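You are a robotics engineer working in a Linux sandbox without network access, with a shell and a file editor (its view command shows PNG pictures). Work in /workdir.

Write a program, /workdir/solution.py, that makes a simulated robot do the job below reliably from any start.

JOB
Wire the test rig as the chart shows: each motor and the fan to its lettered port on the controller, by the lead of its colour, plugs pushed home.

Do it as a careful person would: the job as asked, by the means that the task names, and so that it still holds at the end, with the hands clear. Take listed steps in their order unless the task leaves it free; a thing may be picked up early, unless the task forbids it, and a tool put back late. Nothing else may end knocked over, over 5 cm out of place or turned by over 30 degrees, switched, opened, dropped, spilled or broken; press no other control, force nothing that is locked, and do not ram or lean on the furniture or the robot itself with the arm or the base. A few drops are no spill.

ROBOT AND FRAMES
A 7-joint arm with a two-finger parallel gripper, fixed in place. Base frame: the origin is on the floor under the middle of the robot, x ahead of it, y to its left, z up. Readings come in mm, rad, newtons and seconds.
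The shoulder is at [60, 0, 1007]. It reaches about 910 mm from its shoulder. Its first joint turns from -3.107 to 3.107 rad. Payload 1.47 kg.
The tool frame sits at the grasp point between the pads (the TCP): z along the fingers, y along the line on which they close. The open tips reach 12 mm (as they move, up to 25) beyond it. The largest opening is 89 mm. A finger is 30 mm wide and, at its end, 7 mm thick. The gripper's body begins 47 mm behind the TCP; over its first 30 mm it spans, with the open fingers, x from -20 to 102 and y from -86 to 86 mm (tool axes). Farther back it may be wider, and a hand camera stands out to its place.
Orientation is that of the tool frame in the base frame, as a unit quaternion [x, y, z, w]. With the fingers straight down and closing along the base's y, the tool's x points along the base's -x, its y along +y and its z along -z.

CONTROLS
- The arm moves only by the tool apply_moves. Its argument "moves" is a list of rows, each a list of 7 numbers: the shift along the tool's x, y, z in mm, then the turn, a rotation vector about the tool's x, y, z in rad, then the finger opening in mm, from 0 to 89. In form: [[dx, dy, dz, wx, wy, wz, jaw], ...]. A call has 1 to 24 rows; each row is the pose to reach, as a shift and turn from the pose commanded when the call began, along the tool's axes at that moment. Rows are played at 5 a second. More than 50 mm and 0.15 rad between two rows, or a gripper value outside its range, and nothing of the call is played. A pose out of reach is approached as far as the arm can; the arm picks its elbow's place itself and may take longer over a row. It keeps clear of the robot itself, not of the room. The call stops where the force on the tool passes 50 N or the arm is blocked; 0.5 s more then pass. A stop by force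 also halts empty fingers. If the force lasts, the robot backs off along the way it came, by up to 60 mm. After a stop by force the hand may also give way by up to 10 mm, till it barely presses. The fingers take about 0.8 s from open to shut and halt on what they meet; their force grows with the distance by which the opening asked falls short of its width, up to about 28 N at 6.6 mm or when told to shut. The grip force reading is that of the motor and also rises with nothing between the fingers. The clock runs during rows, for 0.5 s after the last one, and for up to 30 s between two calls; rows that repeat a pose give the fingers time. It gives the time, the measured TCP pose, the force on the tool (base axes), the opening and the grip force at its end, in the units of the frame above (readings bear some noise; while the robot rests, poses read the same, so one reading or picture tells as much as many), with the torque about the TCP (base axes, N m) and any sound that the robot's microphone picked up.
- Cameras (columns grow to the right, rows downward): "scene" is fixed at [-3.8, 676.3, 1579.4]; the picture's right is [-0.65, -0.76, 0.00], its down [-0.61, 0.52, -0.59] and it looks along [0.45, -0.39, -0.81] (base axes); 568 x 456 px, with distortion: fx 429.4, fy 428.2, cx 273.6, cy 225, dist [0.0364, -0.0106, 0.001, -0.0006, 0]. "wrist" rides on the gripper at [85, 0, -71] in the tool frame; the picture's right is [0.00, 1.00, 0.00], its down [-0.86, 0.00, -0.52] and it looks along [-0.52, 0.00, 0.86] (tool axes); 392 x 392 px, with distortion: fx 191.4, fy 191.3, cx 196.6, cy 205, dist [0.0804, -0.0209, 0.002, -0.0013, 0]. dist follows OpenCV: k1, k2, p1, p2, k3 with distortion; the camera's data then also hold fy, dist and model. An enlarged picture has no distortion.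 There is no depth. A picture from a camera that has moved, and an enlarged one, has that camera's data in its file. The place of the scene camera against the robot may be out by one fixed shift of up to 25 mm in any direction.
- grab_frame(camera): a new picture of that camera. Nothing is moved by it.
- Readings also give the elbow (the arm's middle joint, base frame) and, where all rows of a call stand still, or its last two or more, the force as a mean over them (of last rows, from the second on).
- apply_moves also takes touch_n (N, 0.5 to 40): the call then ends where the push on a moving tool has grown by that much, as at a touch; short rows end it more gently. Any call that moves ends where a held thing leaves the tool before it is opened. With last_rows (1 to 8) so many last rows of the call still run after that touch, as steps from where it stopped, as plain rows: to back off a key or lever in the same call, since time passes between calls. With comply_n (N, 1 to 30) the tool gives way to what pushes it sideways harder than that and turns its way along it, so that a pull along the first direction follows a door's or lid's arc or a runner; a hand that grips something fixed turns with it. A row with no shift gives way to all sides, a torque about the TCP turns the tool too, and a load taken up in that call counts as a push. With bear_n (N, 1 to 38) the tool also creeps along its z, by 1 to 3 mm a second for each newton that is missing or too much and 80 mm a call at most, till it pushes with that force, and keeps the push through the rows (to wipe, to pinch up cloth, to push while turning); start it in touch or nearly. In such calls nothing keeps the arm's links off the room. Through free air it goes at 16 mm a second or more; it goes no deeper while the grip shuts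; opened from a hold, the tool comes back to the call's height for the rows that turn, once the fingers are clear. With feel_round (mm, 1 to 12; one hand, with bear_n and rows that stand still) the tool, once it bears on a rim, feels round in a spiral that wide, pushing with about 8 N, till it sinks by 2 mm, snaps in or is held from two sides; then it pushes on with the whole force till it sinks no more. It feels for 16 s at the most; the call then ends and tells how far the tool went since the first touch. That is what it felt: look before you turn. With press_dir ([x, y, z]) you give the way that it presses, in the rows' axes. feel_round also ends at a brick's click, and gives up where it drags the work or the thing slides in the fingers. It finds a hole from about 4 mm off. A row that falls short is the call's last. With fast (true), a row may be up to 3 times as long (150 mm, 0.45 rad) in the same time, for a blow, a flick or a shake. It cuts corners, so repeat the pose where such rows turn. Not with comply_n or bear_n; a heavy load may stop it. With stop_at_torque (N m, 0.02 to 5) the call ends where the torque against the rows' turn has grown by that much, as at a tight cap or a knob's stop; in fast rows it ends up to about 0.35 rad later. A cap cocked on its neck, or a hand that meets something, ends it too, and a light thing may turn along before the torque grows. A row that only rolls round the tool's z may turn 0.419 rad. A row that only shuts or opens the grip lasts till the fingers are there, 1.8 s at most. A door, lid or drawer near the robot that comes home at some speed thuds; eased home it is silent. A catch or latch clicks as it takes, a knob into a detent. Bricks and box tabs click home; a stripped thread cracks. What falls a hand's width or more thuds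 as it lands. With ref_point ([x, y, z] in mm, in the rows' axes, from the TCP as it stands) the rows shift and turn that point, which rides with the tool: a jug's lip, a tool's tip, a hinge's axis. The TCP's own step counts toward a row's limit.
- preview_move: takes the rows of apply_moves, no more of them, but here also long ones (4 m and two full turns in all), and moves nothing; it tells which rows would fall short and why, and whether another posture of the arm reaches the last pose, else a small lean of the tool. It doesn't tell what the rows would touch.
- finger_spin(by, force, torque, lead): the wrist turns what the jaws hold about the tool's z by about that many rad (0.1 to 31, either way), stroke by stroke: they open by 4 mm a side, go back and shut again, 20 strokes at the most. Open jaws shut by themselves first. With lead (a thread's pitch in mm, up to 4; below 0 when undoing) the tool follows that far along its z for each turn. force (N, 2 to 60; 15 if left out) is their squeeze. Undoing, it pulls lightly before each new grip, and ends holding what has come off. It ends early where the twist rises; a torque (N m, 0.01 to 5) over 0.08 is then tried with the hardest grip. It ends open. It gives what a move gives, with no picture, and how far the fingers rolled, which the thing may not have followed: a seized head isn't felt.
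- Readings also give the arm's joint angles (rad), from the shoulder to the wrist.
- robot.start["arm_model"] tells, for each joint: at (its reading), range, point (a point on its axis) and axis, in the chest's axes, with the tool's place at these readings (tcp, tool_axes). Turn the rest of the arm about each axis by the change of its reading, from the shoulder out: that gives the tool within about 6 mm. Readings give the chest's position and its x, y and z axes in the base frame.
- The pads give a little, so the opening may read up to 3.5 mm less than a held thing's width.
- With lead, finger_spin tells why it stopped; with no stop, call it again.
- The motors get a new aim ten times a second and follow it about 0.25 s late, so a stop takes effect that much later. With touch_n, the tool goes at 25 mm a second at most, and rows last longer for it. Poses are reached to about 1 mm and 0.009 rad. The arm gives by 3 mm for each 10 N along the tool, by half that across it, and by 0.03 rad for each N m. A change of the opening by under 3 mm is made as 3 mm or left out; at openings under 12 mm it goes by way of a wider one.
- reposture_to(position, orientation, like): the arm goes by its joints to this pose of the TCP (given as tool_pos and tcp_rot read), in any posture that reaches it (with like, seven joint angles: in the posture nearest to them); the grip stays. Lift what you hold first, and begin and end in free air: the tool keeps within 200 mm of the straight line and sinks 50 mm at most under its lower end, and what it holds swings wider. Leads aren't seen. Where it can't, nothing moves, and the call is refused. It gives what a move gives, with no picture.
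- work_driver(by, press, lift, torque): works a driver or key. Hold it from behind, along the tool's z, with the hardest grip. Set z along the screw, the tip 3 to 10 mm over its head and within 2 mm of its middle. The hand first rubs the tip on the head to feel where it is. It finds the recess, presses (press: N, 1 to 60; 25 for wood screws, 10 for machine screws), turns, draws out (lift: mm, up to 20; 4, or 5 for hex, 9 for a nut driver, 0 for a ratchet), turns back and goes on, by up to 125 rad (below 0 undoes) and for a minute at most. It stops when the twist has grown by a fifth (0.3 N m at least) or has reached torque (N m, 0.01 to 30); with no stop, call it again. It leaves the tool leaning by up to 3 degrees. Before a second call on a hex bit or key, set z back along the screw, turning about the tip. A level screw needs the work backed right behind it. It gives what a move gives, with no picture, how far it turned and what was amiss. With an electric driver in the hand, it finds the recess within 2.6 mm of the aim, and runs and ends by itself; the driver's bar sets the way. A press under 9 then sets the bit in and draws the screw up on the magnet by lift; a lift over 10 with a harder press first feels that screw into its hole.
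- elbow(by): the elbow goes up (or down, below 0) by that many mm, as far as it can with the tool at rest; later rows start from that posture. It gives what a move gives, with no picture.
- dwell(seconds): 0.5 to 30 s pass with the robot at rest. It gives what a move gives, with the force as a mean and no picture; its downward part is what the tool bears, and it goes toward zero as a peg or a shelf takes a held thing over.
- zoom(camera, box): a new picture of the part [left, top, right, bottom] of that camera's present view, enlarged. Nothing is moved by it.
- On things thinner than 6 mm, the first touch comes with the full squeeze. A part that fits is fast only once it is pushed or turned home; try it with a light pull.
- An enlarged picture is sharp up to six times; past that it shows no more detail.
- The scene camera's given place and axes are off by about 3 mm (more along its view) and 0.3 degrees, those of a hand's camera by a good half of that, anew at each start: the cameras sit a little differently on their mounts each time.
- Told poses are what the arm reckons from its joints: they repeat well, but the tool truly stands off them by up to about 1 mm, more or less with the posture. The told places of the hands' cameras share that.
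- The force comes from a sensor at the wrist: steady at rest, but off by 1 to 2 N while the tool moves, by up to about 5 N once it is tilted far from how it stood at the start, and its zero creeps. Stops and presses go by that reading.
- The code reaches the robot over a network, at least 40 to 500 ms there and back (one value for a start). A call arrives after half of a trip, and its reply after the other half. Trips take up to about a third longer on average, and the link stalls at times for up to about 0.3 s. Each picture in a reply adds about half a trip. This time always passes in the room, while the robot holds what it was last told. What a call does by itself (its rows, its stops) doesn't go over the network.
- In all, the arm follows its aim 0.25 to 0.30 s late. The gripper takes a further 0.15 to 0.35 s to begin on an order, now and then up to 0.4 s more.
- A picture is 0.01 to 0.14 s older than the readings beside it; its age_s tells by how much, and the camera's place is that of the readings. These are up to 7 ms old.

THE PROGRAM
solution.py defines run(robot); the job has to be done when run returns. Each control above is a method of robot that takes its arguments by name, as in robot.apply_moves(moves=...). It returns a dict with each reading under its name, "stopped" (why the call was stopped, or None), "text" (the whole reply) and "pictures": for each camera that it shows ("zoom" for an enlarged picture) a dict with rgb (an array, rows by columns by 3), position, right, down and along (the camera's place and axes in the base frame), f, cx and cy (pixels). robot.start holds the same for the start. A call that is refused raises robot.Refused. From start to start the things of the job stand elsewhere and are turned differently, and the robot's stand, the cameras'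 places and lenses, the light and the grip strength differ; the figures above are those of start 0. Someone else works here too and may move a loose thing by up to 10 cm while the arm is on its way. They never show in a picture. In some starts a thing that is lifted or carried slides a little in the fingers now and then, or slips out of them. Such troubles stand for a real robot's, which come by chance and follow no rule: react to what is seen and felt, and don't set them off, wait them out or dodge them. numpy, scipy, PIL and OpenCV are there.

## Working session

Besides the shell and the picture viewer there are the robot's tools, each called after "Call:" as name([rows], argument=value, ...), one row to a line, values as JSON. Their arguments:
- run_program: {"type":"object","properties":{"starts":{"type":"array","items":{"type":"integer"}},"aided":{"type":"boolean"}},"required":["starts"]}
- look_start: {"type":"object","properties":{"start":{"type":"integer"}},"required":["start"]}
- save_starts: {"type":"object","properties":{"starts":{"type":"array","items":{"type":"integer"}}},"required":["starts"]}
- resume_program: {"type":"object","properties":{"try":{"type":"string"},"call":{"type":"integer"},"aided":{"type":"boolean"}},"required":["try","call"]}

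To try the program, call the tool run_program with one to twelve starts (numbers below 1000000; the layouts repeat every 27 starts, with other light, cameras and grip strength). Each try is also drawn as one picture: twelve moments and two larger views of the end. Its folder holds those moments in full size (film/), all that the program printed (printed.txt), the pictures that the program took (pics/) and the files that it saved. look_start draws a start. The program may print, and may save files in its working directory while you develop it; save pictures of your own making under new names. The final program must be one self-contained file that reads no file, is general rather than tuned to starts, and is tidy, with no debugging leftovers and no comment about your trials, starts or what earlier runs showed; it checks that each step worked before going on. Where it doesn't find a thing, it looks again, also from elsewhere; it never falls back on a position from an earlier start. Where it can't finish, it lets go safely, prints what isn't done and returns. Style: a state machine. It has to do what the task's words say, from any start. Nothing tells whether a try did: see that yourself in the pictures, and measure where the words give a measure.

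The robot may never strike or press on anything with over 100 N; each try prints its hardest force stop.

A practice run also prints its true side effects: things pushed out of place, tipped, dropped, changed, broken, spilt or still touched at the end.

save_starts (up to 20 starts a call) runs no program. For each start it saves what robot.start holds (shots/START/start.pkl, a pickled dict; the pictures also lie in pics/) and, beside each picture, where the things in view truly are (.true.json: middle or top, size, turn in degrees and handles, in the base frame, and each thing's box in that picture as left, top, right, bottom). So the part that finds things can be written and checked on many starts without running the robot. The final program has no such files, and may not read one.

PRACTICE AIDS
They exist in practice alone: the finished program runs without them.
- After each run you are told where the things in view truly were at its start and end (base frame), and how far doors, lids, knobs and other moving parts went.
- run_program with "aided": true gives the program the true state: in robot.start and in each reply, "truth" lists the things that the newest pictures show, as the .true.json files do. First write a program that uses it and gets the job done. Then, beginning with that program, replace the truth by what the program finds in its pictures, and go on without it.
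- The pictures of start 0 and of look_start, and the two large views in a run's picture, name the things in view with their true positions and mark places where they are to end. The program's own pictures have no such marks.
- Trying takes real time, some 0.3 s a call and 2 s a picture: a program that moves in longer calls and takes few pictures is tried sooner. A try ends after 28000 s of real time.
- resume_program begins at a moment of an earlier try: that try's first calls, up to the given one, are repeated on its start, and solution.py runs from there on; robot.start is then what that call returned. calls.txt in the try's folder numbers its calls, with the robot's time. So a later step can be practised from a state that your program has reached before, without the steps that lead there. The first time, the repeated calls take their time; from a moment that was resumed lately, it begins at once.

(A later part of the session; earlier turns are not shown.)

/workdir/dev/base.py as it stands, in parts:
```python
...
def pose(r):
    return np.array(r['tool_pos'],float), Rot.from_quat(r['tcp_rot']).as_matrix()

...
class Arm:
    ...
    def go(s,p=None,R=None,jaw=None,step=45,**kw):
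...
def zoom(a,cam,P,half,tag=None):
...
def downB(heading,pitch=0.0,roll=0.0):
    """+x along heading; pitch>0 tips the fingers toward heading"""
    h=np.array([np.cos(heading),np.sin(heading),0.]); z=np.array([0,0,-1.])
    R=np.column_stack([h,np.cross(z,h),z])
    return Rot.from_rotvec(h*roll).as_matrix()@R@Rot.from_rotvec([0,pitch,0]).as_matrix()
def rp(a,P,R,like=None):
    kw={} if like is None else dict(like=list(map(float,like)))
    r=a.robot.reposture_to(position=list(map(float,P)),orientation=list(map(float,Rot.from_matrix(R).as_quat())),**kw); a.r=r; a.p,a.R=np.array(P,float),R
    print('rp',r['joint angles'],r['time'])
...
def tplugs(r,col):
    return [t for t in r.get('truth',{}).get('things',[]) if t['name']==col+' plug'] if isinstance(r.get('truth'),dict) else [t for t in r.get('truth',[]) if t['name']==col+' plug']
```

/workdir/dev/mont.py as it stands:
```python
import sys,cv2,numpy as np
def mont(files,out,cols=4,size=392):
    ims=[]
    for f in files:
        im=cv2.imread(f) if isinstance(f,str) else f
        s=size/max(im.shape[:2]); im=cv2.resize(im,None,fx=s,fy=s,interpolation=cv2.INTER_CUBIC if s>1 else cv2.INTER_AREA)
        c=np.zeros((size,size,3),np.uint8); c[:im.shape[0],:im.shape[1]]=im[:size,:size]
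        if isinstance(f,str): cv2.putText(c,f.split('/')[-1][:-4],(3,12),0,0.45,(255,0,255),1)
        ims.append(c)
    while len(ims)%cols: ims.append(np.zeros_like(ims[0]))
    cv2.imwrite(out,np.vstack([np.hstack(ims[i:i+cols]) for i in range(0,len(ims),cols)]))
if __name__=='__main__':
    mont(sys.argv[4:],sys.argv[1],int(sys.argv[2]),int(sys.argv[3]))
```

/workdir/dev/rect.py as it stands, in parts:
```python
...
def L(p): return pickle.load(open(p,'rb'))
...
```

View /workdir/v/a.png

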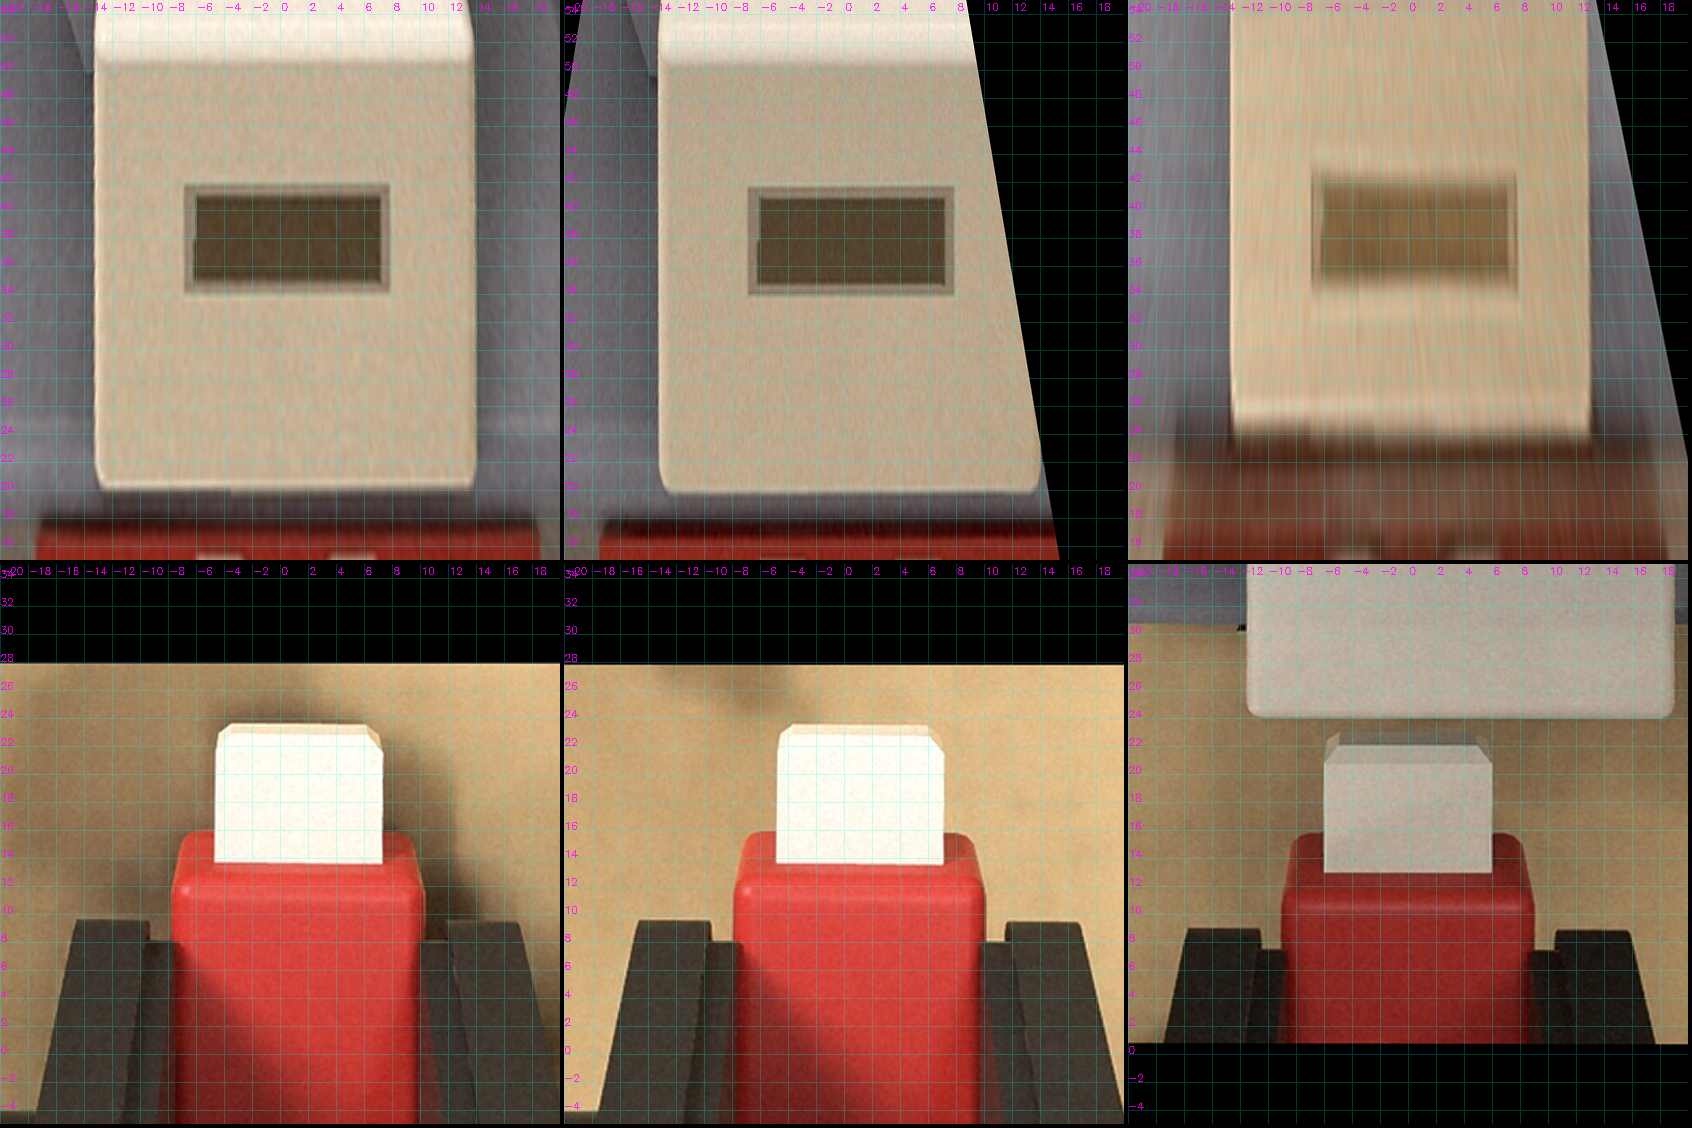

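```bash
cd /workdir; python3 - <<'EOF'
import sys,glob; sys.path.insert(0,'/workdir/dev')
from rect import *
np.set_printoptions(precision=4,suppress=True,linewidth=200)
for f in sorted(glob.glob('runs/006_start7/a*.pkl'))+sorted(glob.glob('runs/005_start7/[cmtwr]*.pkl')):
    c=L(f); p,R=c['tool']
    C=np.column_stack([c['right'],c['down'],c['along']])
    print(f[-6:],np.round(R.T@(c['position']-p),2),Rot.from_matrix(R.T@C).as_rotvec(),c['f'],c['cx'],c['cy'], np.round(c['position']-p-R@[85,0,-71],2))
for i in list(range(10)):
    d=L(f'shots/{i}/start.pkl'); c=d['pictures']['wrist']; p,R=pose(d)
    C=np.column_stack([c['right'],c['down'],c['along']])
    print(i,np.round(R.T@(c['position']-p),2),Rot.from_matrix(R.T@C).as_rotvec(),c['f'],c['fy'],c['cx'],c['cy'],c['dist'])
EOF
```

```text
a0.pkl [ 86.25   0.31 -70.74] [-0.4266 -0.4272  1.5284] 629.6 200.7 225.2 [0.37 1.26 0.08]
a1.pkl [ 86.06   0.22 -71.21] [-0.4255 -0.4266  1.528 ] 941.0 203.5 60.2 [0.27 0.96 0.48]
a2.pkl [ 86.07   0.32 -71.21] [-0.4254 -0.4262  1.5282] 941.0 203.5 60.2 [0.37 0.96 0.48]
a3.pkl [ 86.01   0.22 -71.02] [-0.4258 -0.4275  1.5283] 941.9 198.6 60.1 [0.27 0.96 0.28]
a4.pkl [ 84.91  -0.32 -71.18] [-0.4254 -0.4277  1.528 ] 636.8 194.2 646.1 [-0.13  0.32  0.15]
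a5.pkl [ 84.82  -0.32 -71.21] [-0.4256 -0.4276  1.528 ] 1162.8 193.0 1023.9 [-0.23  0.32  0.15]
a6.pkl [ 85.35  -0.32 -71.27] [-0.4251 -0.427   1.5278] 942.8 198.5 559.1 [0.27 0.32 0.35]
a7.pkl [ 85.48  -0.99 -71.34] [-0.4266 -0.4256  1.5289] 941.0 203.5 249.7 [0.37 0.99 0.45]
a8.pkl [ 85.31  -1.   -71.17] [-0.4269 -0.4257  1.5274] 940.0 198.6 191.2 [0.26 1.   0.22]
c0.pkl [ 85.33   1.3  -70.81] [-0.4231 -0.4238  1.5285] 297.9 197.7 157.8 [-0.2   1.3  -0.33]
c1.pkl [ 85.28   1.3  -70.9 ] [-0.4225 -0.4241  1.5286] 1139.0 205.1 36.6 [-0.2   1.3  -0.23]
c2.pkl [ 84.74   0.6  -70.93] [-0.4254 -0.4246  1.5283] 1139.0 205.1 31.0 [0.26 0.6  0.06]
m0.pkl [ 84.64   0.6  -71.33] [-0.425  -0.425   1.5284] 475.9 199.4 129.2 [0.16 0.6  0.46]
m1.pkl [ 85.18   0.6  -71.05] [-0.4247 -0.4261  1.5281] 1139.0 205.1 31.0 [-0.18  0.6  -0.05]
m2.pkl [ 84.96   0.9  -71.04] [-0.4246 -0.4251  1.5277] 475.9 199.4 131.7 [0.02 0.9  0.05]
m3.pkl [ 85.05   0.3  -71.09] [-0.4269 -0.423   1.5272] 1139.0 205.1 36.6 [-0.08  0.3   0.05]
r0.pkl [ 85.57  -0.6  -71.96] [-0.426  -0.4237  1.5266] 1139.0 205.1 31.0 [-0.6   0.96  0.57]
t0.pkl [ 85.26   0.54 -71.44] [-0.4256 -0.4261  1.5272] 349.3 196.5 163.9 [-0.21  0.54  0.47]
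t1.pkl [ 85.13   0.95 -71.16] [-0.4243 -0.4245  1.5276] 348.7 198.3 196.5 [-0.08  0.95  0.19]
t2.pkl [ 85.1    0.7  -71.06] [-0.4247 -0.4249  1.5276] 348.7 198.3 196.5 [-0.08  0.7   0.09]
w0.pkl [ 85.38   0.18 -70.51] [-0.4279 -0.4262  1.5285] 1139.0 193.3 267.2 [-0.28  0.18 -0.55]
w1.pkl [ 85.61   0.41 -71.45] [-0.4271 -0.4251  1.526 ] 1143.1 329.6 12.8 [-0.21  0.82  0.17]
0 [ 84.4    0.53 -71.2 ] [-0.4263 -0.4258  1.5283] 191.4 191.3 196.6 205.0 [ 0.0804 -0.0209  0.002  -0.0013  0.    ]
1 [ 85.86   0.74 -70.87] [-0.4258 -0.4269  1.5284] 191.4 191.3 196.6 205.0 [ 0.0804 -0.0209  0.002  -0.0013  0.    ]
2 [ 84.54   0.9  -71.03] [-0.4252 -0.4261  1.5282] 191.4 191.3 196.6 205.0 [ 0.0804 -0.0209  0.002  -0.0013  0.    ]
3 [ 84.3   0.2 -71.1] [-0.4251 -0.4271  1.5277] 191.4 191.3 196.6 205.0 [ 0.0804 -0.0209  0.002  -0.0013  0.    ]
4 [ 85.4  -0.5 -71.2] [-0.4243 -0.4263  1.5265] 191.4 191.3 196.6 205.0 [ 0.0804 -0.0209  0.002  -0.0013  0.    ]
5 [ 84.54  -0.53 -71.23] [-0.4272 -0.4251  1.5284] 191.4 191.3 196.6 205.0 [ 0.0804 -0.0209  0.002  -0.0013  0.    ]
6 [ 84.    0.1 -71.3] [-0.4276 -0.4273  1.5299] 191.4 191.3 196.6 205.0 [ 0.0804 -0.0209  0.002  -0.0013  0.    ]
7 [ 84.96   0.7  -71.08] [-0.4251 -0.4241  1.5287] 191.4 191.3 196.6 205.0 [ 0.0804 -0.0209  0.002  -0.0013  0.    ]
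8 [ 85.5  -1.2 -71.4] [-0.4246 -0.4268  1.5295] 191.4 191.3 196.6 205.0 [ 0.0804 -0.0209  0.002  -0.0013  0.    ]
9 [ 86.46  -0.27 -71.47] [-0.4258 -0.424   1.5283] 191.4 191.3 196.6 205.0 [ 0.0804 -0.0209  0.002  -0.0013  0.    ]
```

```bash
cd /workdir; cat > dev/e4.py <<'EOF'
def run(robot):
    a=Arm(robot)
    th=np.radians(15)
    hd=np.radians(87); h=np.array([np.cos(hd),np.sin(hd),0]); R=downB(hd,th)
    body=np.array([487,165,746.])
    tip=body+h*(9.5-16*np.cos(th)); tip[2]=740+16*np.sin(th)
    G=tip-R[:,2]*24.5
    rp(a,G+[0,0,100],R); a.go(jaw=28)
    a.go(G+[0,0,10]); a.go(G+[0,0,0.5])
    a.go(jaw=0); a.go()
    zoom(a,'wrist',body,33,'a2')
    rel=a.R.T@(body-a.p); print('rel',rel)
    def inhand(tag):
        zoom(a,'wrist',a.p+a.R@(rel+[10,0,0]),33,tag); print(tplugs(a.robot.grab_frame(camera='scene'),'red')[0])
    a.go(a.p+[0,0,60]); inhand('b0')
    R=downB(0,th)
    port=np.array([518.6,90.05,778])
    def at(gap,du=0,dz=0): return port+[-21-gap,du,dz]-R@rel
    a.go(at(70,0,30),R); inhand('b1'); a.go(at(70)); inhand('b2')
    a.go(at(4)); inhand('b3')
    for du,dz in [(0,-3),(0,-2),(0,-1),(0,0),(0,1),(0,2),(1,-0.5),(2,-.5),(-1,-.5),(-2,-.5)]:
        a.go(at(4,du,dz),R)
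        r=a.go(at(-12,du,dz),R,step=2,touch_n=5); print('#####',du,dz,'depth',np.round(pose(r)[0]-at(0),1),r['ft_force'])
        a.go(at(4,du,dz),R)
    inhand('b4')
    a.go(at(4,0,-.5),R)
    for g in np.arange(0,-24,-1.):
        r=a.go(at(g,0,-.5)); print(g,r['moment'],r['gripper_force'])
        if abs(r['ft_force'][0])>30: break
    inhand('b5'); zoom(a,'scene',port,38)
    a.go(at(-9,0,-.5)); a.go(at(-7,0,-.5)); a.go(at(-9,0,-.5)); a.go(jaw=26); a.go(a.p+[0,0,60]); a.robot.grab_frame(camera='wrist'); zoom(a,'scene',port,38)
    print(tplugs(a.robot.grab_frame(camera='scene'),'red'))
EOF
cat dev/base.py dev/e4.py > solution.py
```

```text
(no output)
```

Call:
run_program(starts=[7], aided=true)

```text
start 7: the program ran to its end; ended at 82 s after 85 calls; force stops 0; side effects: none; picture: runs/007_start7/film.png
truly, at the start (base frame, mm): red lead middle [475.0, -91.0, 742.0]; red plug middle [487.0, 165.0, 746.0], turned -3.0 degrees; red plug middle [463.0, -347.0, 746.0], turned 177.0 degrees; green lead middle [402.0, 8.0, 743.0]; green plug middle [395.0, 187.0, 746.0], turned 2.0 degrees; green plug middle [408.0, -170.0, 746.0], turned -178.0 degrees; blue lead middle [388.0, -334.0, 743.0]; blue plug middle [354.0, -158.0, 746.0], turned 11.0 degrees; blue plug middle [423.0, -510.0, 746.0], turned -169.0 degrees; yellow lead middle [625.0, -199.0, 743.0]; yellow plug middle [627.0, 58.0, 746.0], turned 0.0 degrees; yellow plug middle [623.0, -455.0, 746.0], turned 180.0 degrees; white lead middle [693.0, -172.0, 742.0]; white plug middle [703.0, 110.0, 746.0], turned -2.0 degrees; white plug middle [682.0, -453.0, 746.0], turned 178.0 degrees
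truly, at the end (base frame, mm): red lead middle [423.0, -95.0, 744.0]; red plug middle [497.0, 101.0, 746.0], turned -71.0 degrees; red plug middle [464.0, -338.0, 746.0], turned -175.0 degrees; green lead middle [402.0, 8.0, 743.0]; green plug middle [395.0, 187.0, 746.0], turned 2.0 degrees; green plug middle [408.0, -170.0, 746.0], turned -178.0 degrees; blue lead middle [388.0, -334.0, 743.0]; blue plug middle [354.0, -158.0, 746.0], turned 11.0 degrees; blue plug middle [423.0, -510.0, 746.0], turned -169.0 degrees; yellow lead middle [625.0, -199.0, 743.0]; yellow plug middle [627.0, 58.0, 746.0], turned 0.0 degrees; yellow plug middle [623.0, -455.0, 746.0], turned 180.0 degrees; white lead middle [693.0, -172.0, 742.0]; white plug middle [703.0, 110.0, 746.0], turned -2.0 degrees; white plug middle [682.0, -453.0, 746.0], turned 178.0 degrees; folded green t-shirt middle [522.0, 440.0, 771.0], turned -89.0 degrees
5  -3.31] [-0.0059  0.0252 -0.0008] F [-22.5, -0.3, 6.2] w 18.2 None t 66.2 []
-12.0 [-0.04, 0.29, -0.03] 27.8
go [498.3  90.  799.8] err [-12.1   -0.75  -3.31] [-0.0059  0.0272 -0.0008] F [-25.4, -0.5, 7.8] w 18.2 None t 67.2 []
-13.0 [-0.01, 0.32, -0.03] 27.6
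go [499.3  90.  799.8] err [-12.9   -0.65  -3.61] [-0.006   0.0292 -0.0008] F [-26.7, -1.1, 8.2] w 18.2 None t 68.1 []
-14.0 [-0.07, 0.33, -0.04] 28.3
go [500.3  90.  799.8] err [-13.9   -0.55  -4.11] [-0.006   0.0312 -0.0008] F [-27.3, -0.2, 8.4] w 18.2 None t 69.0 []
-15.0 [-0.06, 0.39, -0.02] 27.8
go [501.3  90.  799.8] err [-14.6   -0.45  -4.31] [-0.0079  0.0354 -0.001 ] F [-28.4, -1.2, 8.0] w 18.2 None t 70.0 []
-16.0 [-0.04, 0.42, -0.02] 27.4
go [502.3  90.  799.8] err [-14.6   -0.45  -5.11] [-0.0077  0.0394 -0.003 ] F [-29.4, -1.2, 7.8] w 18.2 None t 70.9 []
-17.0 [-0.03, 0.46, -0.02] 27.6
go [503.3  90.  799.8] err [-14.9   -0.25  -5.71] [-0.0079  0.0374 -0.001 ] F [-29.2, -1.3, 7.7] w 18.2 None t 71.8 []
-18.0 [0.0, 0.49, -0.02] 28.1
go [504.3  90.  799.8] err [-15.6   -0.15  -5.91] [-0.0079  0.0394 -0.001 ] F [-29.4, -1.0, 7.3] w 18.2 None t 72.7 []
-19.0 [-0.04, 0.53, -0.03] 27.7
go [505.3  90.  799.8] err [-15.9   -0.35  -6.31] [-0.0059  0.0394 -0.0008] F [-29.7, -0.3, 6.8] w 18.2 None t 73.7 []
-20.0 [0.0, 0.52, -0.01] 27.9
go [506.3  90.  799.8] err [-16.4   -0.35  -6.61] [-0.0079  0.0434 -0.001 ] F [-30.3, -0.6, 5.9] w 18.2 None t 74.6 []
-21.0 [-0.06, 0.53, -0.03] 28.2
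{'name': 'red plug', 'centre': [499.0, 89.0, 772.0], 'size': [18.0, 12.0, 42.0], 'yaw': -90.0, 'tilt': 93, 'foot_top_z': [765.0, 779.0]}
go [494.3  90.  799.8] err [-5.   -0.45 -6.01] [-0.0057  0.0213 -0.0028] F [-8.4, 0.3, -3.4] w 18.2 None t 76.5 []
go [492.3  90.  799.8] err [-2.8  -0.85 -4.01] [-0.0017  0.0131 -0.0022] F [-5.5, 0.7, -2.7] w 18.2 None t 77.4 []
go [494.3  90.  799.8] err [-4.7  -0.85 -3.91] [-0.0037  0.0151 -0.0025] F [-10.6, -0.4, 0.7] w 18.2 None t 78.3 []
go [494.3  90.  799.8] err [-4.7  -0.85 -3.81] [-0.0037  0.0151 -0.0025] F [0.5, 0.4, -0.3] w 26.1 None t 80.1 []
   >> ['mean force: [0.38, 0.31, -0.56]']
go [494.3  90.  859.8] err [ 1.3  -0.25 -1.01] [ 0.0025 -0.003  -0.0037] F [1.0, 0.5, -0.6] w 26.1 None t 81.2 []
[{'name': 'red plug', 'centre': [497.0, 101.0, 746.0], 'size': [18.0, 12.0, 42.0], 'yaw': -71.0, 'tilt': 90, 'foot_top_z': [740.0, 752.0]}, {'name': 'red plug', 'centre': [464.0, -338.0, 746.0], 'size': [18.0, 12.0, 42.0], 'yaw': -175.0, 'tilt': 90, 'foot_top_z': [740.0, 752.0]}]
```

```bash
cd /workdir; grep -v "stopped in row" runs/007_start7/printed.txt | grep -v "mean force" | cut -c1-200 | tail -n +5;  python3 dev/mont.py v/a.png 5 360 runs/007_start7/pics/*zoom.png 
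```

```text
go [486.4 152.7 768.3] err [-0.16 -0.32 -0.11] [ 0.0019 -0.0046  0.0004] F [0.8, -0.3, -0.1] w 18.2 None t 7.4 []
go [486.4 152.7 768.3] err [-0.16 -0.32 -0.11] [ 0.0019 -0.0046  0.0004] F [0.9, -0.4, 0.0] w 18.2 None t 8.3 []
rel [ 6.10361586e+00 -2.46830972e-14  2.47286270e+01]
go [486.4 152.7 828.3] err [ 0.14 -0.12  0.09] [ 0.0007 -0.003  -0.0008] F [0.6, -0.3, -0.1] w 18.2 None t 9.9 []
{'name': 'red plug', 'centre': [489.0, 165.0, 806.0], 'size': [18.0, 12.0, 42.0], 'yaw': -3.0, 'tilt': 90, 'foot_top_z': [800.0, 812.0]}
go [415.3  90.  830.3] err [-0.    0.15 -0.01] [-0.0037  0.0012 -0.0025] F [0.4, 0.4, -0.4] w 18.2 None t 13.5 []
{'name': 'red plug', 'centre': [429.0, 90.0, 808.0], 'size': [18.0, 12.0, 42.0], 'yaw': -90.0, 'tilt': 90, 'foot_top_z': [802.0, 814.0]}
go [415.3  90.  800.3] err [-0.1  -0.25 -0.31] [-0.004   0.0032 -0.0005] F [0.4, 0.2, -0.6] w 18.2 None t 15.2 []
{'name': 'red plug', 'centre': [429.0, 90.0, 778.0], 'size': [18.0, 12.0, 42.0], 'yaw': -90.0, 'tilt': 90, 'foot_top_z': [772.0, 784.0]}
go [481.3  90.  800.3] err [ 0.6  -0.65 -0.11] [-0.0037  0.0012 -0.0025] F [0.4, 0.2, -0.5] w 18.2 None t 17.1 []
{'name': 'red plug', 'centre': [495.0, 90.0, 778.0], 'size': [18.0, 12.0, 42.0], 'yaw': -90.0, 'tilt': 90, 'foot_top_z': [772.0, 784.0]}
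go [481.3  90.  797.3] err [-0.   -0.35 -0.41] [-0.004   0.0032 -0.0005] F [0.7, 0.2, -0.5] w 18.2 None t 18.7 []
##### 0 -3 depth [ 0.1 -0.2 -3.7] [-0.6, 0.0, -0.1]
go [481.3  90.  797.3] err [-0.2   0.05  0.39] [ 0.0042 -0.003  -0.0015] F [0.5, 0.1, -0.5] w 18.2 None t 21.3 []
go [481.3  90.  798.3] err [-0.2   0.05  0.39] [ 0.0042 -0.003  -0.0015] F [0.7, 0.1, -0.5] w 18.2 None t 22.2 []
##### 0 -2 depth [-0.  -0.3 -1.7] [0.1, 0.2, -0.7]
go [481.3  90.  798.3] err [-0.4   0.15  0.29] [ 0.0015 -0.0011  0.0042] F [0.8, 0.1, -0.6] w 18.2 None t 24.7 []
go [481.3  90.  799.3] err [-0.1   0.35  0.29] [ 0.0015 -0.0011  0.0042] F [0.2, 0.3, -0.6] w 18.2 None t 25.6 []
##### 0 -1 depth [ 0.2  0.6 -1.7] [-0.3, 0.2, -0.3]
go [481.3  90.  799.3] err [-0.   -0.05  1.09] [ 0.0005 -0.009  -0.004 ] F [0.3, 0.1, -0.8] w 18.2 None t 28.4 []
go [481.3  90.  800.3] err [-0.   -0.35  0.99] [ 0.0005 -0.009  -0.004 ] F [0.5, 0.1, -0.8] w 18.2 None t 29.4 []
##### 0 0 depth [-0.6 -0.4  0.9] [0.4, 0.1, -0.9]
go [481.3  90.  800.3] err [0.5  0.25 0.19] [0.0012 0.0032 0.0062] F [0.3, -0.1, -0.8] w 18.2 None t 31.8 []
go [481.3  90.  801.3] err [0.7  0.15 0.19] [0.0012 0.0032 0.0062] F [0.4, 0.2, -0.4] w 18.2 None t 32.7 []
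##### 0 1 depth [-0.2  0.3  1.7] [-0.7, 0.3, 1.6]
go [481.3  90.  801.3] err [-0.   -0.25 -0.41] [ 0.0028  0.0012 -0.0057] F [0.5, 0.0, -0.6] w 18.2 None t 35.1 []
go [481.3  90.  802.3] err [ 0.3   0.15 -0.61] [ 0.0025 -0.0011 -0.0037] F [0.5, 0.4, -0.7] w 18.2 None t 36.0 []
##### 0 2 depth [-0.1  0.1  1.6] [0.5, -0.1, -0.4]
go [481.3  90.  802.3] err [-0.5  -0.55 -0.41] [-0.0015  0.0052 -0.0042] F [0.3, -0.1, -0.7] w 18.2 None t 38.4 []
go [481.3  91.  799.8] err [0.1  0.15 0.09] [-0.0057  0.0071 -0.0028] F [0.4, 0.2, -0.6] w 18.2 None t 39.3 []
##### 1 -0.5 depth [ 0.2  0.7 -1. ] [0.3, 0.3, -0.8]
go [481.3  91.  799.8] err [-0.    0.65 -0.31] [ 0.0003 -0.007  -0.002 ] F [0.5, -0.1, -0.6] w 18.2 None t 42.0 []
go [481.3  92.  799.8] err [ 0.2  -0.35 -0.31] [ 0.0003 -0.007  -0.002 ] F [0.5, -0.2, -0.8] w 18.2 None t 42.9 []
##### 2 -0.5 depth [-0.1  2.7 -0.4] [-0.2, 0.2, -0.3]
go [481.3  92.  799.8] err [ 0.3  -0.85  0.19] [ 0.0009 -0.007   0.0082] F [0.7, -0.1, -0.7] w 18.2 None t 45.5 []
go [481.3  89.  799.8] err [-0.   -0.65  0.19] [-0.0008 -0.007   0.0059] F [0.4, 0.1, -0.5] w 18.2 None t 46.4 []
##### -1 -0.5 depth [-0.1 -1.5 -1.6] [-0.5, 0.0, -0.5]
go [481.3  89.  799.8] err [-0.1   0.45  1.39] [ 0.0003  0.0052 -0.002 ] F [0.1, 0.0, -0.4] w 18.2 None t 49.0 []
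go [481.3  88.  799.8] err [0.9  0.15 1.29] [ 0.0005  0.0071 -0.004 ] F [0.6, 0.3, -0.7] w 18.2 None t 49.9 []
##### -2 -0.5 depth [ 0.7 -1.2  0.6] [0.1, 0.8, -0.6]
go [481.3  88.  799.8] err [-0.   -0.95 -0.51] [-0.0015 -0.003  -0.0042] F [0.2, 0.1, -1.0] w 18.2 None t 52.6 []
{'name': 'red plug', 'centre': [495.0, 87.0, 777.0], 'size': [18.0, 12.0, 42.0], 'yaw': -90.0, 'tilt': 90, 'foot_top_z': [771.0, 783.0]}
go [481.3  90.  799.8] err [-0.1  -0.55 -0.61] [-0.0015 -0.0011 -0.0042] F [0.5, 0.1, -0.3] w 18.2 None t 54.1 []
go [485.3  90.  799.8] err [-0.   -0.05 -0.81] [-0.0015 -0.0011 -0.0042] F [0.3, 0.1, -0.6] w 18.2 None t 55.1 []
0.0 [-0.04, 0.02, -0.02] 27.8
go [486.3  90.  799.8] err [-0.8  -0.75 -0.91] [-0.0012  0.0052 -0.0062] F [-2.6, -0.3, -1.4] w 18.2 None t 56.0 []
-1.0 [-0.03, 0.09, -0.01] 27.7
go [487.3  90.  799.8] err [-1.8  -0.75 -0.91] [-0.0012  0.0052 -0.0062] F [-4.2, -0.6, -0.4] w 18.2 None t 56.9 []
-2.0 [-0.04, 0.12, -0.01] 28.4
go [488.3  90.  799.8] err [-2.8  -0.75 -1.21] [-0.0015  0.0071 -0.0042] F [-7.3, -0.2, 1.6] w 18.2 None t 57.8 []
-3.0 [-0.07, 0.18, -0.01] 28.2
go [489.3  90.  799.8] err [-3.7  -0.85 -1.21] [-0.0017  0.0091 -0.0022] F [-8.3, 0.3, 1.9] w 18.2 None t 58.8 []
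-4.0 [-0.02, 0.19, 0.03] 28.0
go [490.3  90.  799.8] err [-4.7  -0.75 -1.31] [-0.0037  0.0111 -0.0025] F [-9.8, -0.3, 2.7] w 18.2 None t 59.7 []
-5.0 [-0.06, 0.19, 0.01] 28.0
go [491.3  90.  799.8] err [-5.6  -0.55 -1.71] [-0.0037  0.0131 -0.0025] F [-11.8, -0.2, 3.1] w 18.2 None t 60.6 []
-6.0 [-0.04, 0.23, 0.01] 27.3
go [492.3  90.  799.8] err [-6.6  -0.55 -2.41] [-0.0037  0.0151 -0.0025] F [-15.4, -0.1, 4.7] w 18.2 None t 61.6 []
-7.0 [-0.05, 0.21, -0.01] 28.1
go [493.3  90.  799.8] err [-7.6  -0.55 -2.51] [-0.0037  0.0151 -0.0025] F [-14.7, 0.0, 3.8] w 18.2 None t 62.5 []
-8.0 [-0.04, 0.2, 0.0] 27.6
go [494.3  90.  799.8] err [-8.6  -0.55 -2.71] [-0.0059  0.0193 -0.0008] F [-17.1, 0.1, 5.1] w 18.2 None t 63.4 []
-9.0 [-0.07, 0.25, -0.02] 27.6
go [495.3  90.  799.8] err [-9.2  -0.75 -3.21] [-0.004   0.0213 -0.0005] F [-20.1, -0.1, 6.2] w 18.2 None t 64.3 []
-10.0 [-0.04, 0.26, -0.02] 27.7
go [496.3  90.  799.8] err [-10.2   -0.75  -3.31] [-0.0059  0.0233 -0.0008] F [-21.2, -0.8, 5.9] w 18.2 None t 65.3 []
-11.0 [-0.05, 0.32, -0.03] 28.2
go [497.3  90.  799.8] err [-11.1   -0.75  -3.31] [-0.0059  0.0252 -0.0008] F [-22.5, -0.3, 6.2] w 18.2 None t 66.2 []
-12.0 [-0.04, 0.29, -0.03] 27.8
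go [498.3  90.  799.8] err [-12.1   -0.75  -3.31] [-0.0059  0.0272 -0.0008] F [-25.4, -0.5, 7.8] w 18.2 None t 67.2 []
-13.0 [-0.01, 0.32, -0.03] 27.6
go [499.3  90.  799.8] err [-12.9   -0.65  -3.61] [-0.006   0.0292 -0.0008] F [-26.7, -1.1, 8.2] w 18.2 None t 68.1 []
-14.0 [-0.07, 0.33, -0.04] 28.3
go [500.3  90.  799.8] err [-13.9   -0.55  -4.11] [-0.006   0.0312 -0.0008] F [-27.3, -0.2, 8.4] w 18.2 None t 69.0 []
-15.0 [-0.06, 0.39, -0.02] 27.8
go [501.3  90.  799.8] err [-14.6   -0.45  -4.31] [-0.0079  0.0354 -0.001 ] F [-28.4, -1.2, 8.0] w 18.2 None t 70.0 []
-16.0 [-0.04, 0.42, -0.02] 27.4
go [502.3  90.  799.8] err [-14.6   -0.45  -5.11] [-0.0077  0.0394 -0.003 ] F [-29.4, -1.2, 7.8] w 18.2 None t 70.9 []
-17.0 [-0.03, 0.46, -0.02] 27.6
go [503.3  90.  799.8] err [-14.9   -0.25  -5.71] [-0.0079  0.0374 -0.001 ] F [-29.2, -1.3, 7.7] w 18.2 None t 71.8 []
-18.0 [0.0, 0.49, -0.02] 28.1
go [504.3  90.  799.8] err [-15.6   -0.15  -5.91] [-0.0079  0.0394 -0.001 ] F [-29.4, -1.0, 7.3] w 18.2 None t 72.7 []
-19.0 [-0.04, 0.53, -0.03] 27.7
go [505.3  90.  799.8] err [-15.9   -0.35  -6.31] [-0.0059  0.0394 -0.0008] F [-29.7, -0.3, 6.8] w 18.2 None t 73.7 []
-20.0 [0.0, 0.52, -0.01] 27.9
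go [506.3  90.  799.8] err [-16.4   -0.35  -6.61] [-0.0079  0.0434 -0.001 ] F [-30.3, -0.6, 5.9] w 18.2 None t 74.6 []
-21.0 [-0.06, 0.53, -0.03] 28.2
{'name': 'red plug', 'centre': [499.0, 89.0, 772.0], 'size': [18.0, 12.0, 42.0], 'yaw': -90.0, 'tilt': 93, 'foot_top_z': [765.0, 779.0]}
go [494.3  90.  799.8] err [-5.   -0.45 -6.01] [-0.0057  0.0213 -0.0028] F [-8.4, 0.3, -3.4] w 18.2 None t 76.5 []
go [492.3  90.  799.8] err [-2.8  -0.85 -4.01] [-0.0017  0.0131 -0.0022] F [-5.5, 0.7, -2.7] w 18.2 None t 77.4 []
go [494.3  90.  799.8] err [-4.7  -0.85 -3.91] [-0.0037  0.0151 -0.0025] F [-10.6, -0.4, 0.7] w 18.2 None t 78.3 []
go [494.3  90.  799.8] err [-4.7  -0.85 -3.81] [-0.0037  0.0151 -0.0025] F [0.5, 0.4, -0.3] w 26.1 None t 80.1 []
go [494.3  90.  859.8] err [ 1.3  -0.25 -1.01] [ 0.0025 -0.003  -0.0037] F [1.0, 0.5, -0.6] w 26.1 None t 81.2 []
[{'name': 'red plug', 'centre': [497.0, 101.0, 746.0], 'size': [18.0, 12.0, 42.0], 'yaw': -71.0, 'tilt': 90, 'foot_top_z': [740.0, 752.0]}, {'name': 'red plug', 'centre': [464.0, -338.0, 746.0], 'size
```

View /workdir/v/a.png

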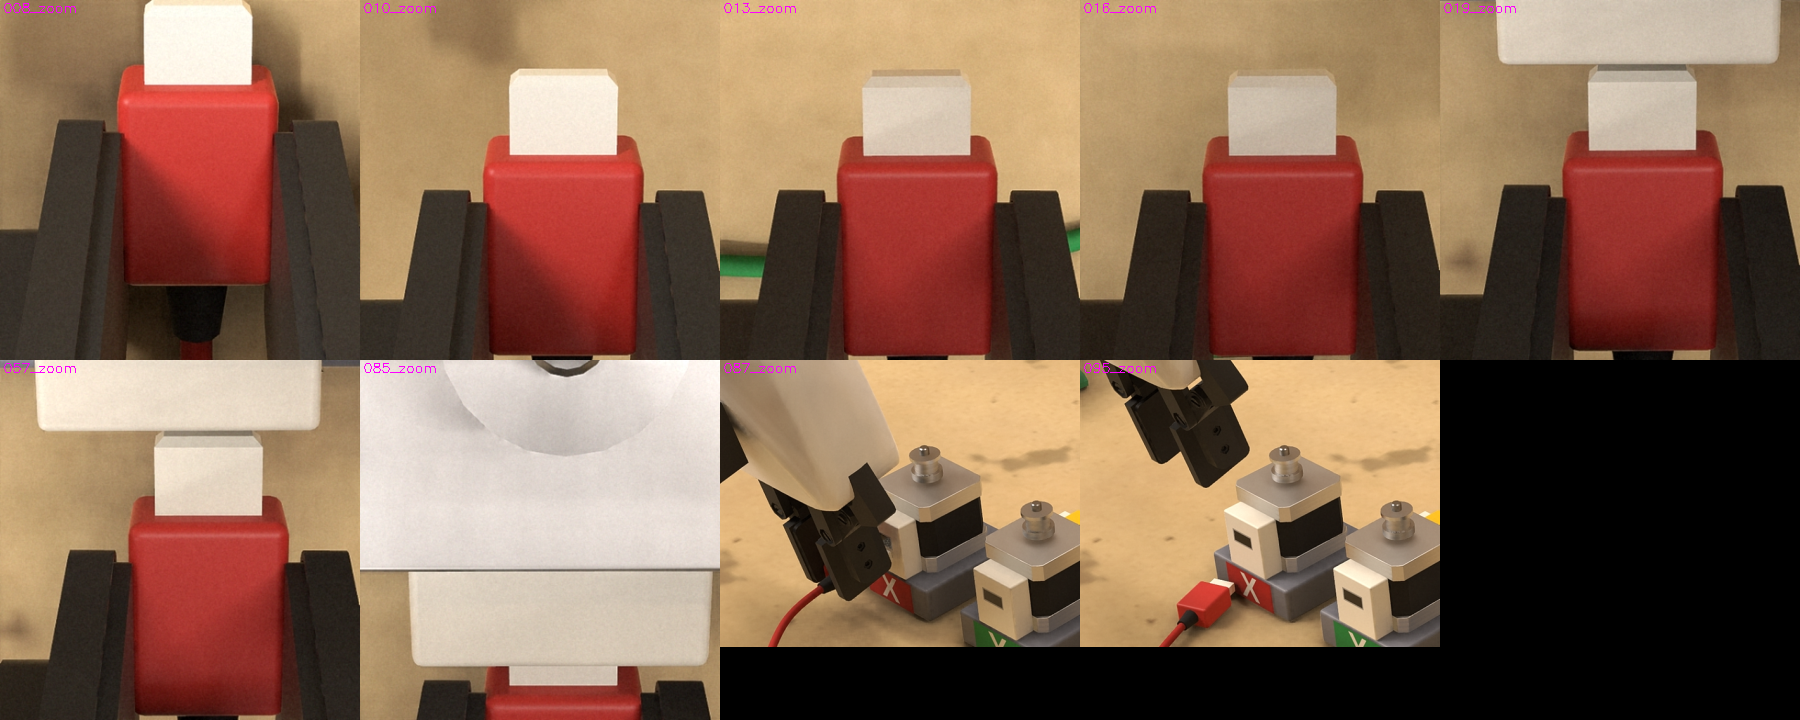

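```bash
cd /workdir; sed -n 14,24p runs/007_start7/calls.txt; cat > dev/e5.py <<'EOF'
def run(robot):
    a=Arm(robot); a.jaw=0
    th=np.radians(15)
    rel=np.array([6.1036,0,24.7286])
    R=downB(0,th)
    port=np.array([518.6,90.05,778])
    def at(gap,du=0,dz=0): return port+[-21-gap,du,dz]-R@rel
    a.p,a.R=at(4),R
    for dz in (0.5,1.2,0):
        a.go(at(4,0,dz)); a.go(at(1,0,dz))
        print('#####',dz)
        for g in np.arange(-1,-24,-2.):
            r=a.go(at(g,0,dz)); 
            if abs(r['ft_force'][0])>22: break
        r=robot.zoom(camera='wrist',box=[160,150,232,222]);print(tplugs(robot.grab_frame(camera='scene'),'red')[0])
        a.go(at(4,0,dz))
EOF
cat dev/base.py dev/e5.py > solution.py
```

```text
14 15.2 s apply_moves
15 15.4 s zoom
16 15.7 s grab_frame
17 17.1 s apply_moves
18 17.3 s zoom
19 17.6 s grab_frame
20 18.7 s apply_moves
21 20.3 s apply_moves
22 21.3 s apply_moves
23 22.2 s apply_moves
24 23.8 s apply_moves
```

Call:
resume_program(try="007_start7", call=19, aided=true)

```text
start 7: the program ran to its end; ended at 59 s after 48 calls; force stops 0; side effects: wi red lead a is still touched; picture: runs/008_start7/film.png
truly, at the start (base frame, mm): red lead middle [475.0, -91.0, 742.0]; red plug middle [487.0, 165.0, 746.0], turned -3.0 degrees; red plug middle [463.0, -347.0, 746.0], turned 177.0 degrees; green lead middle [402.0, 8.0, 743.0]; green plug middle [395.0, 187.0, 746.0], turned 2.0 degrees; green plug middle [408.0, -170.0, 746.0], turned -178.0 degrees; blue lead middle [388.0, -334.0, 743.0]; blue plug middle [354.0, -158.0, 746.0], turned 11.0 degrees; blue plug middle [423.0, -510.0, 746.0], turned -169.0 degrees; yellow lead middle [625.0, -199.0, 743.0]; yellow plug middle [627.0, 58.0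, 746.0], turned 0.0 degrees; yellow plug middle [623.0, -455.0, 746.0], turned 180.0 degrees; white lead middle [693.0, -172.0, 742.0]; white plug middle [703.0, 110.0, 746.0], turned -2.0 degrees; white plug middle [682.0, -453.0, 746.0], turned 178.0 degrees
truly, at the end (base frame, mm): red lead middle [423.0, -93.0, 750.0]; red plug middle [494.0, 90.0, 779.0], turned -90.0 degrees; red plug middle [464.0, -338.0, 746.0], turned -175.0 degrees; green lead middle [402.0, 8.0, 743.0]; green plug middle [395.0, 187.0, 746.0], turned 2.0 degrees; green plug middle [408.0, -170.0, 746.0], turned -178.0 degrees; blue lead middle [388.0, -334.0, 743.0]; blue plug middle [354.0, -158.0, 746.0], turned 11.0 degrees; blue plug middle [423.0, -510.0, 746.0], turned -169.0 degrees; yellow lead middle [625.0, -199.0, 743.0]; yellow plug middle [627.0, 58.0, 746.0], turned 0.0 degrees; yellow plug middle [623.0, -455.0, 746.0], turned 180.0 degrees; white lead middle [693.0, -172.0, 742.0]; white plug middle [703.0, 110.0, 746.0], turned -2.0 degrees; white plug middle [682.0, -453.0, 746.0], turned 178.0 degrees; folded green t-shirt middle [522.0, 440.0, 771.0], turned -89.0 degrees
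15  0.39] [-0.0003  0.0111  0.002 ] F [-12.2, -0.3, 5.7] w 18.2 None t 40.7 []
go [502.3  90.  801.5] err [-7.5   0.15  0.49] [-0.0022  0.0131  0.0017] F [-15.0, -0.4, 7.3] w 18.2 None t 41.6 []
go [504.3  90.  801.5] err [-9.4   0.15  0.59] [-0.0022  0.0151  0.0017] F [-18.1, -0.5, 8.7] w 18.2 None t 42.6 []
go [506.3  90.  801.5] err [-11.3    0.25   0.59] [-0.004   0.0193 -0.0005] F [-22.6, -1.5, 11.3] w 18.2 None t 43.5 []
{'name': 'red plug', 'centre': [508.0, 90.0, 780.0], 'size': [18.0, 12.0, 42.0], 'yaw': -90.0, 'tilt': 90, 'foot_top_z': [774.0, 786.0]}
go [481.3  90.  801.5] err [-0.3   0.05  0.29] [ 0.002  -0.0011  0.0003] F [0.8, 0.2, -0.8] w 18.2 None t 45.2 []
   >> ['heard: pop']
go [481.3  90.  800.3] err [-0.8   0.05  0.19] [ 0.002  -0.0011  0.0003] F [0.6, 0.2, -0.5] w 18.2 None t 46.1 []
go [484.3  90.  800.3] err [-0.1  -0.25  0.19] [ 0.002  -0.0011  0.0003] F [0.6, 0.3, -0.5] w 18.2 None t 47.0 []
##### 0
go [486.3  90.  800.3] err [-1.1   0.05  0.89] [ 0.0017 -0.003   0.0022] F [-1.1, 0.8, 1.8] w 18.2 None t 48.0 []
go [488.3  90.  800.3] err [-1.7   0.35  0.99] [ 0.002  -0.003   0.0003] F [-2.7, -0.1, 3.4] w 18.2 None t 48.9 []
go [490.3  90.  800.3] err [-3.    0.25  0.99] [-0.0003  0.0009  0.002 ] F [-6.2, 0.5, 5.1] w 18.2 None t 49.8 []
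go [492.3  90.  800.3] err [-4.3   0.15  1.19] [-0.0003  0.0032  0.002 ] F [-9.4, 0.3, 6.6] w 18.2 None t 50.8 []
go [494.3  90.  800.3] err [-4.9   0.15  1.09] [-0.0003  0.0032  0.002 ] F [-9.5, 0.3, 6.1] w 18.2 None t 51.7 []
go [496.3  90.  800.3] err [-6.3  -0.05  1.29] [-0.0005  0.0052  0.004 ] F [-11.2, 0.4, 7.3] w 18.2 None t 52.6 []
go [498.3  90.  800.3] err [-7.6   0.15  1.29] [-0.0025  0.0071  0.0037] F [-14.2, 0.3, 8.7] w 18.2 None t 53.6 []
go [500.3  90.  800.3] err [-5.6   0.05  1.19] [-0.0022  0.0071  0.0017] F [-10.9, -0.4, 7.4] w 18.2 None t 54.5 []
   >> ['heard: snap']
go [502.3  90.  800.3] err [-7.6   0.15  1.29] [-0.0022  0.0091  0.0017] F [-14.4, -1.0, 9.0] w 18.2 None t 55.4 []
go [504.3  90.  800.3] err [-9.4   0.05  1.39] [-0.0025  0.0131  0.0037] F [-18.7, -0.1, 11.5] w 18.2 None t 56.3 []
go [506.3  90.  800.3] err [-11.3    0.15   1.49] [-0.0042  0.0173  0.0015] F [-23.3, -0.9, 14.2] w 18.2 None t 57.3 []
{'name': 'red plug', 'centre': [508.0, 90.0, 780.0], 'size': [18.0, 12.0, 42.0], 'yaw': -90.0, 'tilt': 90, 'foot_top_z': [774.0, 786.0]}
go [481.3  90.  800.3] err [-0.8  -0.45  0.19] [0.002  0.0009 0.0003] F [0.6, 0.1, -0.8] w 18.2 None t 59.0 []
   >> ['heard: pop']
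```

```bash
cd /workdir; cut -c1-170 runs/008_start7/printed.txt | head -40; python3 dev/mont.py v/a.png 3 360 runs/008_start7/pics/*zoom.png
```

```text
go [481.3  90.  800.8] err [ 0.3  -0.35  0.49] [-0.0037  0.0012 -0.0025] F [0.5, 0.0, -0.6] w 18.2 None t 18.7 []
go [484.3  90.  800.8] err [-0.    0.15  0.29] [-0.004   0.0032 -0.0005] F [0.5, 0.0, -0.5] w 18.2 None t 19.6 []
##### 0.5
go [486.3  90.  800.8] err [-0.5  -0.15  0.89] [-0.004   0.0012 -0.0005] F [-3.3, 0.4, 4.0] w 18.2 None t 20.5 []
go [488.3  90.  800.8] err [-1.2   0.05  1.09] [-0.004   0.0012 -0.0005] F [-2.9, 0.5, 2.6] w 18.2 None t 21.4 []
go [490.3  90.  800.8] err [-2.8   0.05  1.09] [-0.004   0.0032 -0.0005] F [-6.2, 0.4, 4.9] w 18.2 None t 22.4 []
go [492.3  90.  800.8] err [-3.5  -0.35  1.19] [-0.0003  0.0012  0.002 ] F [-7.5, -0.3, 5.1] w 18.2 None t 23.3 []
go [494.3  90.  800.8] err [-4.8   0.05  1.29] [-0.0022  0.0032  0.0017] F [-10.2, -0.8, 7.0] w 18.2 None t 24.3 []
go [496.3  90.  800.8] err [-6.2  -0.05  1.39] [-0.0022  0.0071  0.0017] F [-13.3, -0.8, 8.4] w 18.2 None t 25.2 []
go [498.3  90.  800.8] err [-3.9  -0.05  1.39] [-0.0022  0.0032  0.0017] F [-8.5, -0.2, 5.3] w 18.2 None t 26.1 []
   >> ['heard: snap']
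go [500.3  90.  800.8] err [-5.8  -0.05  1.39] [-0.0022  0.0071  0.0017] F [-13.1, -0.2, 8.2] w 18.2 None t 27.1 []
go [502.3  90.  800.8] err [-7.8  -0.05  1.39] [-0.0022  0.0091  0.0017] F [-16.1, -0.3, 9.6] w 18.2 None t 28.0 []
go [504.3  90.  800.8] err [-9.6   0.05  1.39] [-0.0042  0.0131  0.0015] F [-20.6, -1.5, 11.9] w 18.2 None t 28.9 []
go [506.3  90.  800.8] err [-11.4    0.05   1.29] [-0.0042  0.0151  0.0015] F [-22.9, -1.7, 13.1] w 18.2 None t 29.8 []
{'name': 'red plug', 'centre': [508.0, 90.0, 780.0], 'size': [18.0, 12.0, 42.0], 'yaw': -90.0, 'tilt': 90, 'foot_top_z': [774.0, 786.0]}
go [481.3  90.  800.8] err [-0.   -0.05 -0.11] [ 0.002  -0.003   0.0003] F [0.9, -0.1, -0.5] w 18.2 None t 31.4 []
   >> ['heard: pop']
go [481.3  90.  801.5] err [-0.4   0.25 -0.11] [ 0.002  -0.0011  0.0003] F [0.6, 0.2, -0.7] w 18.2 None t 32.3 []
go [484.3  90.  801.5] err [-0.1  -0.15 -0.41] [ 0.002  -0.0011  0.0003] F [0.3, 0.0, -0.8] w 18.2 None t 33.3 []
##### 1.2
go [486.3  90.  801.5] err [-0.6  -0.05  0.09] [ 0.002  -0.0011  0.0003] F [-0.4, -0.1, -0.3] w 18.2 None t 34.2 []
go [488.3  90.  801.5] err [-1.8  -0.15  0.09] [ 0.0017 -0.0011  0.0022] F [-2.6, 0.0, 0.5] w 18.2 None t 35.2 []
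go [490.3  90.  801.5] err [-2.7  -0.15  0.09] [-0.0003  0.0012  0.002 ] F [-4.9, -0.1, 2.0] w 18.2 None t 36.1 []
go [492.3  90.  801.5] err [-4.4  -0.05  0.09] [0.     0.0052 0.    ] F [-7.3, -0.9, 3.3] w 18.2 None t 37.0 []
go [494.3  90.  801.5] err [-4.9  -0.25  0.29] [-0.0003  0.0071  0.002 ] F [-9.4, 0.3, 4.6] w 18.2 None t 37.9 []
go [496.3  90.  801.5] err [-6.1  -0.05  0.29] [-0.0022  0.0091  0.0017] F [-12.4, -0.6, 6.1] w 18.2 None t 38.9 []
go [498.3  90.  801.5] err [-3.7   0.15  0.29] [-0.0003  0.0071  0.002 ] F [-8.2, -0.3, 3.3] w 18.2 None t 39.8 []
   >> ['heard: snap']
go [500.3  90.  801.5] err [-5.6   0.15  0.39] [-0.0003  0.0111  0.002 ] F [-12.2, -0.3, 5.7] w 18.2 None t 40.7 []
go [502.3  90.  801.5] err [-7.5   0.15  0.49] [-0.0022  0.0131  0.0017] F [-15.0, -0.4, 7.3] w 18.2 None t 41.6 []
go [504.3  90.  801.5] err [-9.4   0.15  0.59] [-0.0022  0.0151  0.0017] F [-18.1, -0.5, 8.7] w 18.2 None t 42.6 []
go [506.3  90.  801.5] err [-11.3    0.25   0.59] [-0.004   0.0193 -0.0005] F [-22.6, -1.5, 11.3] w 18.2 None t 43.5 []
{'name': 'red plug', 'centre': [508.0, 90.0, 780.0], 'size': [18.0, 12.0, 42.0], 'yaw': -90.0, 'tilt': 90, 'foot_top_z': [774.0, 786.0]}
go [481.3  90.  801.5] err [-0.3   0.05  0.29] [ 0.002  -0.0011  0.0003] F [0.8, 0.2, -0.8] w 18.2 None t 45.2 []
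   >> ['heard: pop']
go [481.3  90.  800.3] err [-0.8   0.05  0.19] [ 0.002  -0.0011  0.0003] F [0.6, 0.2, -0.5] w 18.2 None t 46.1 []
go [484.3  90.  800.3] err [-0.1  -0.25  0.19] [ 0.002  -0.0011  0.0003] F [0.6, 0.3, -0.5] w 18.2 None t 47.0 []
##### 0
go [486.3  90.  800.3] err [-1.1   0.05  0.89] [ 0.0017 -0.003   0.0022] F [-1.1, 0.8, 1.8] w 18.2 None t 48.0 []
```

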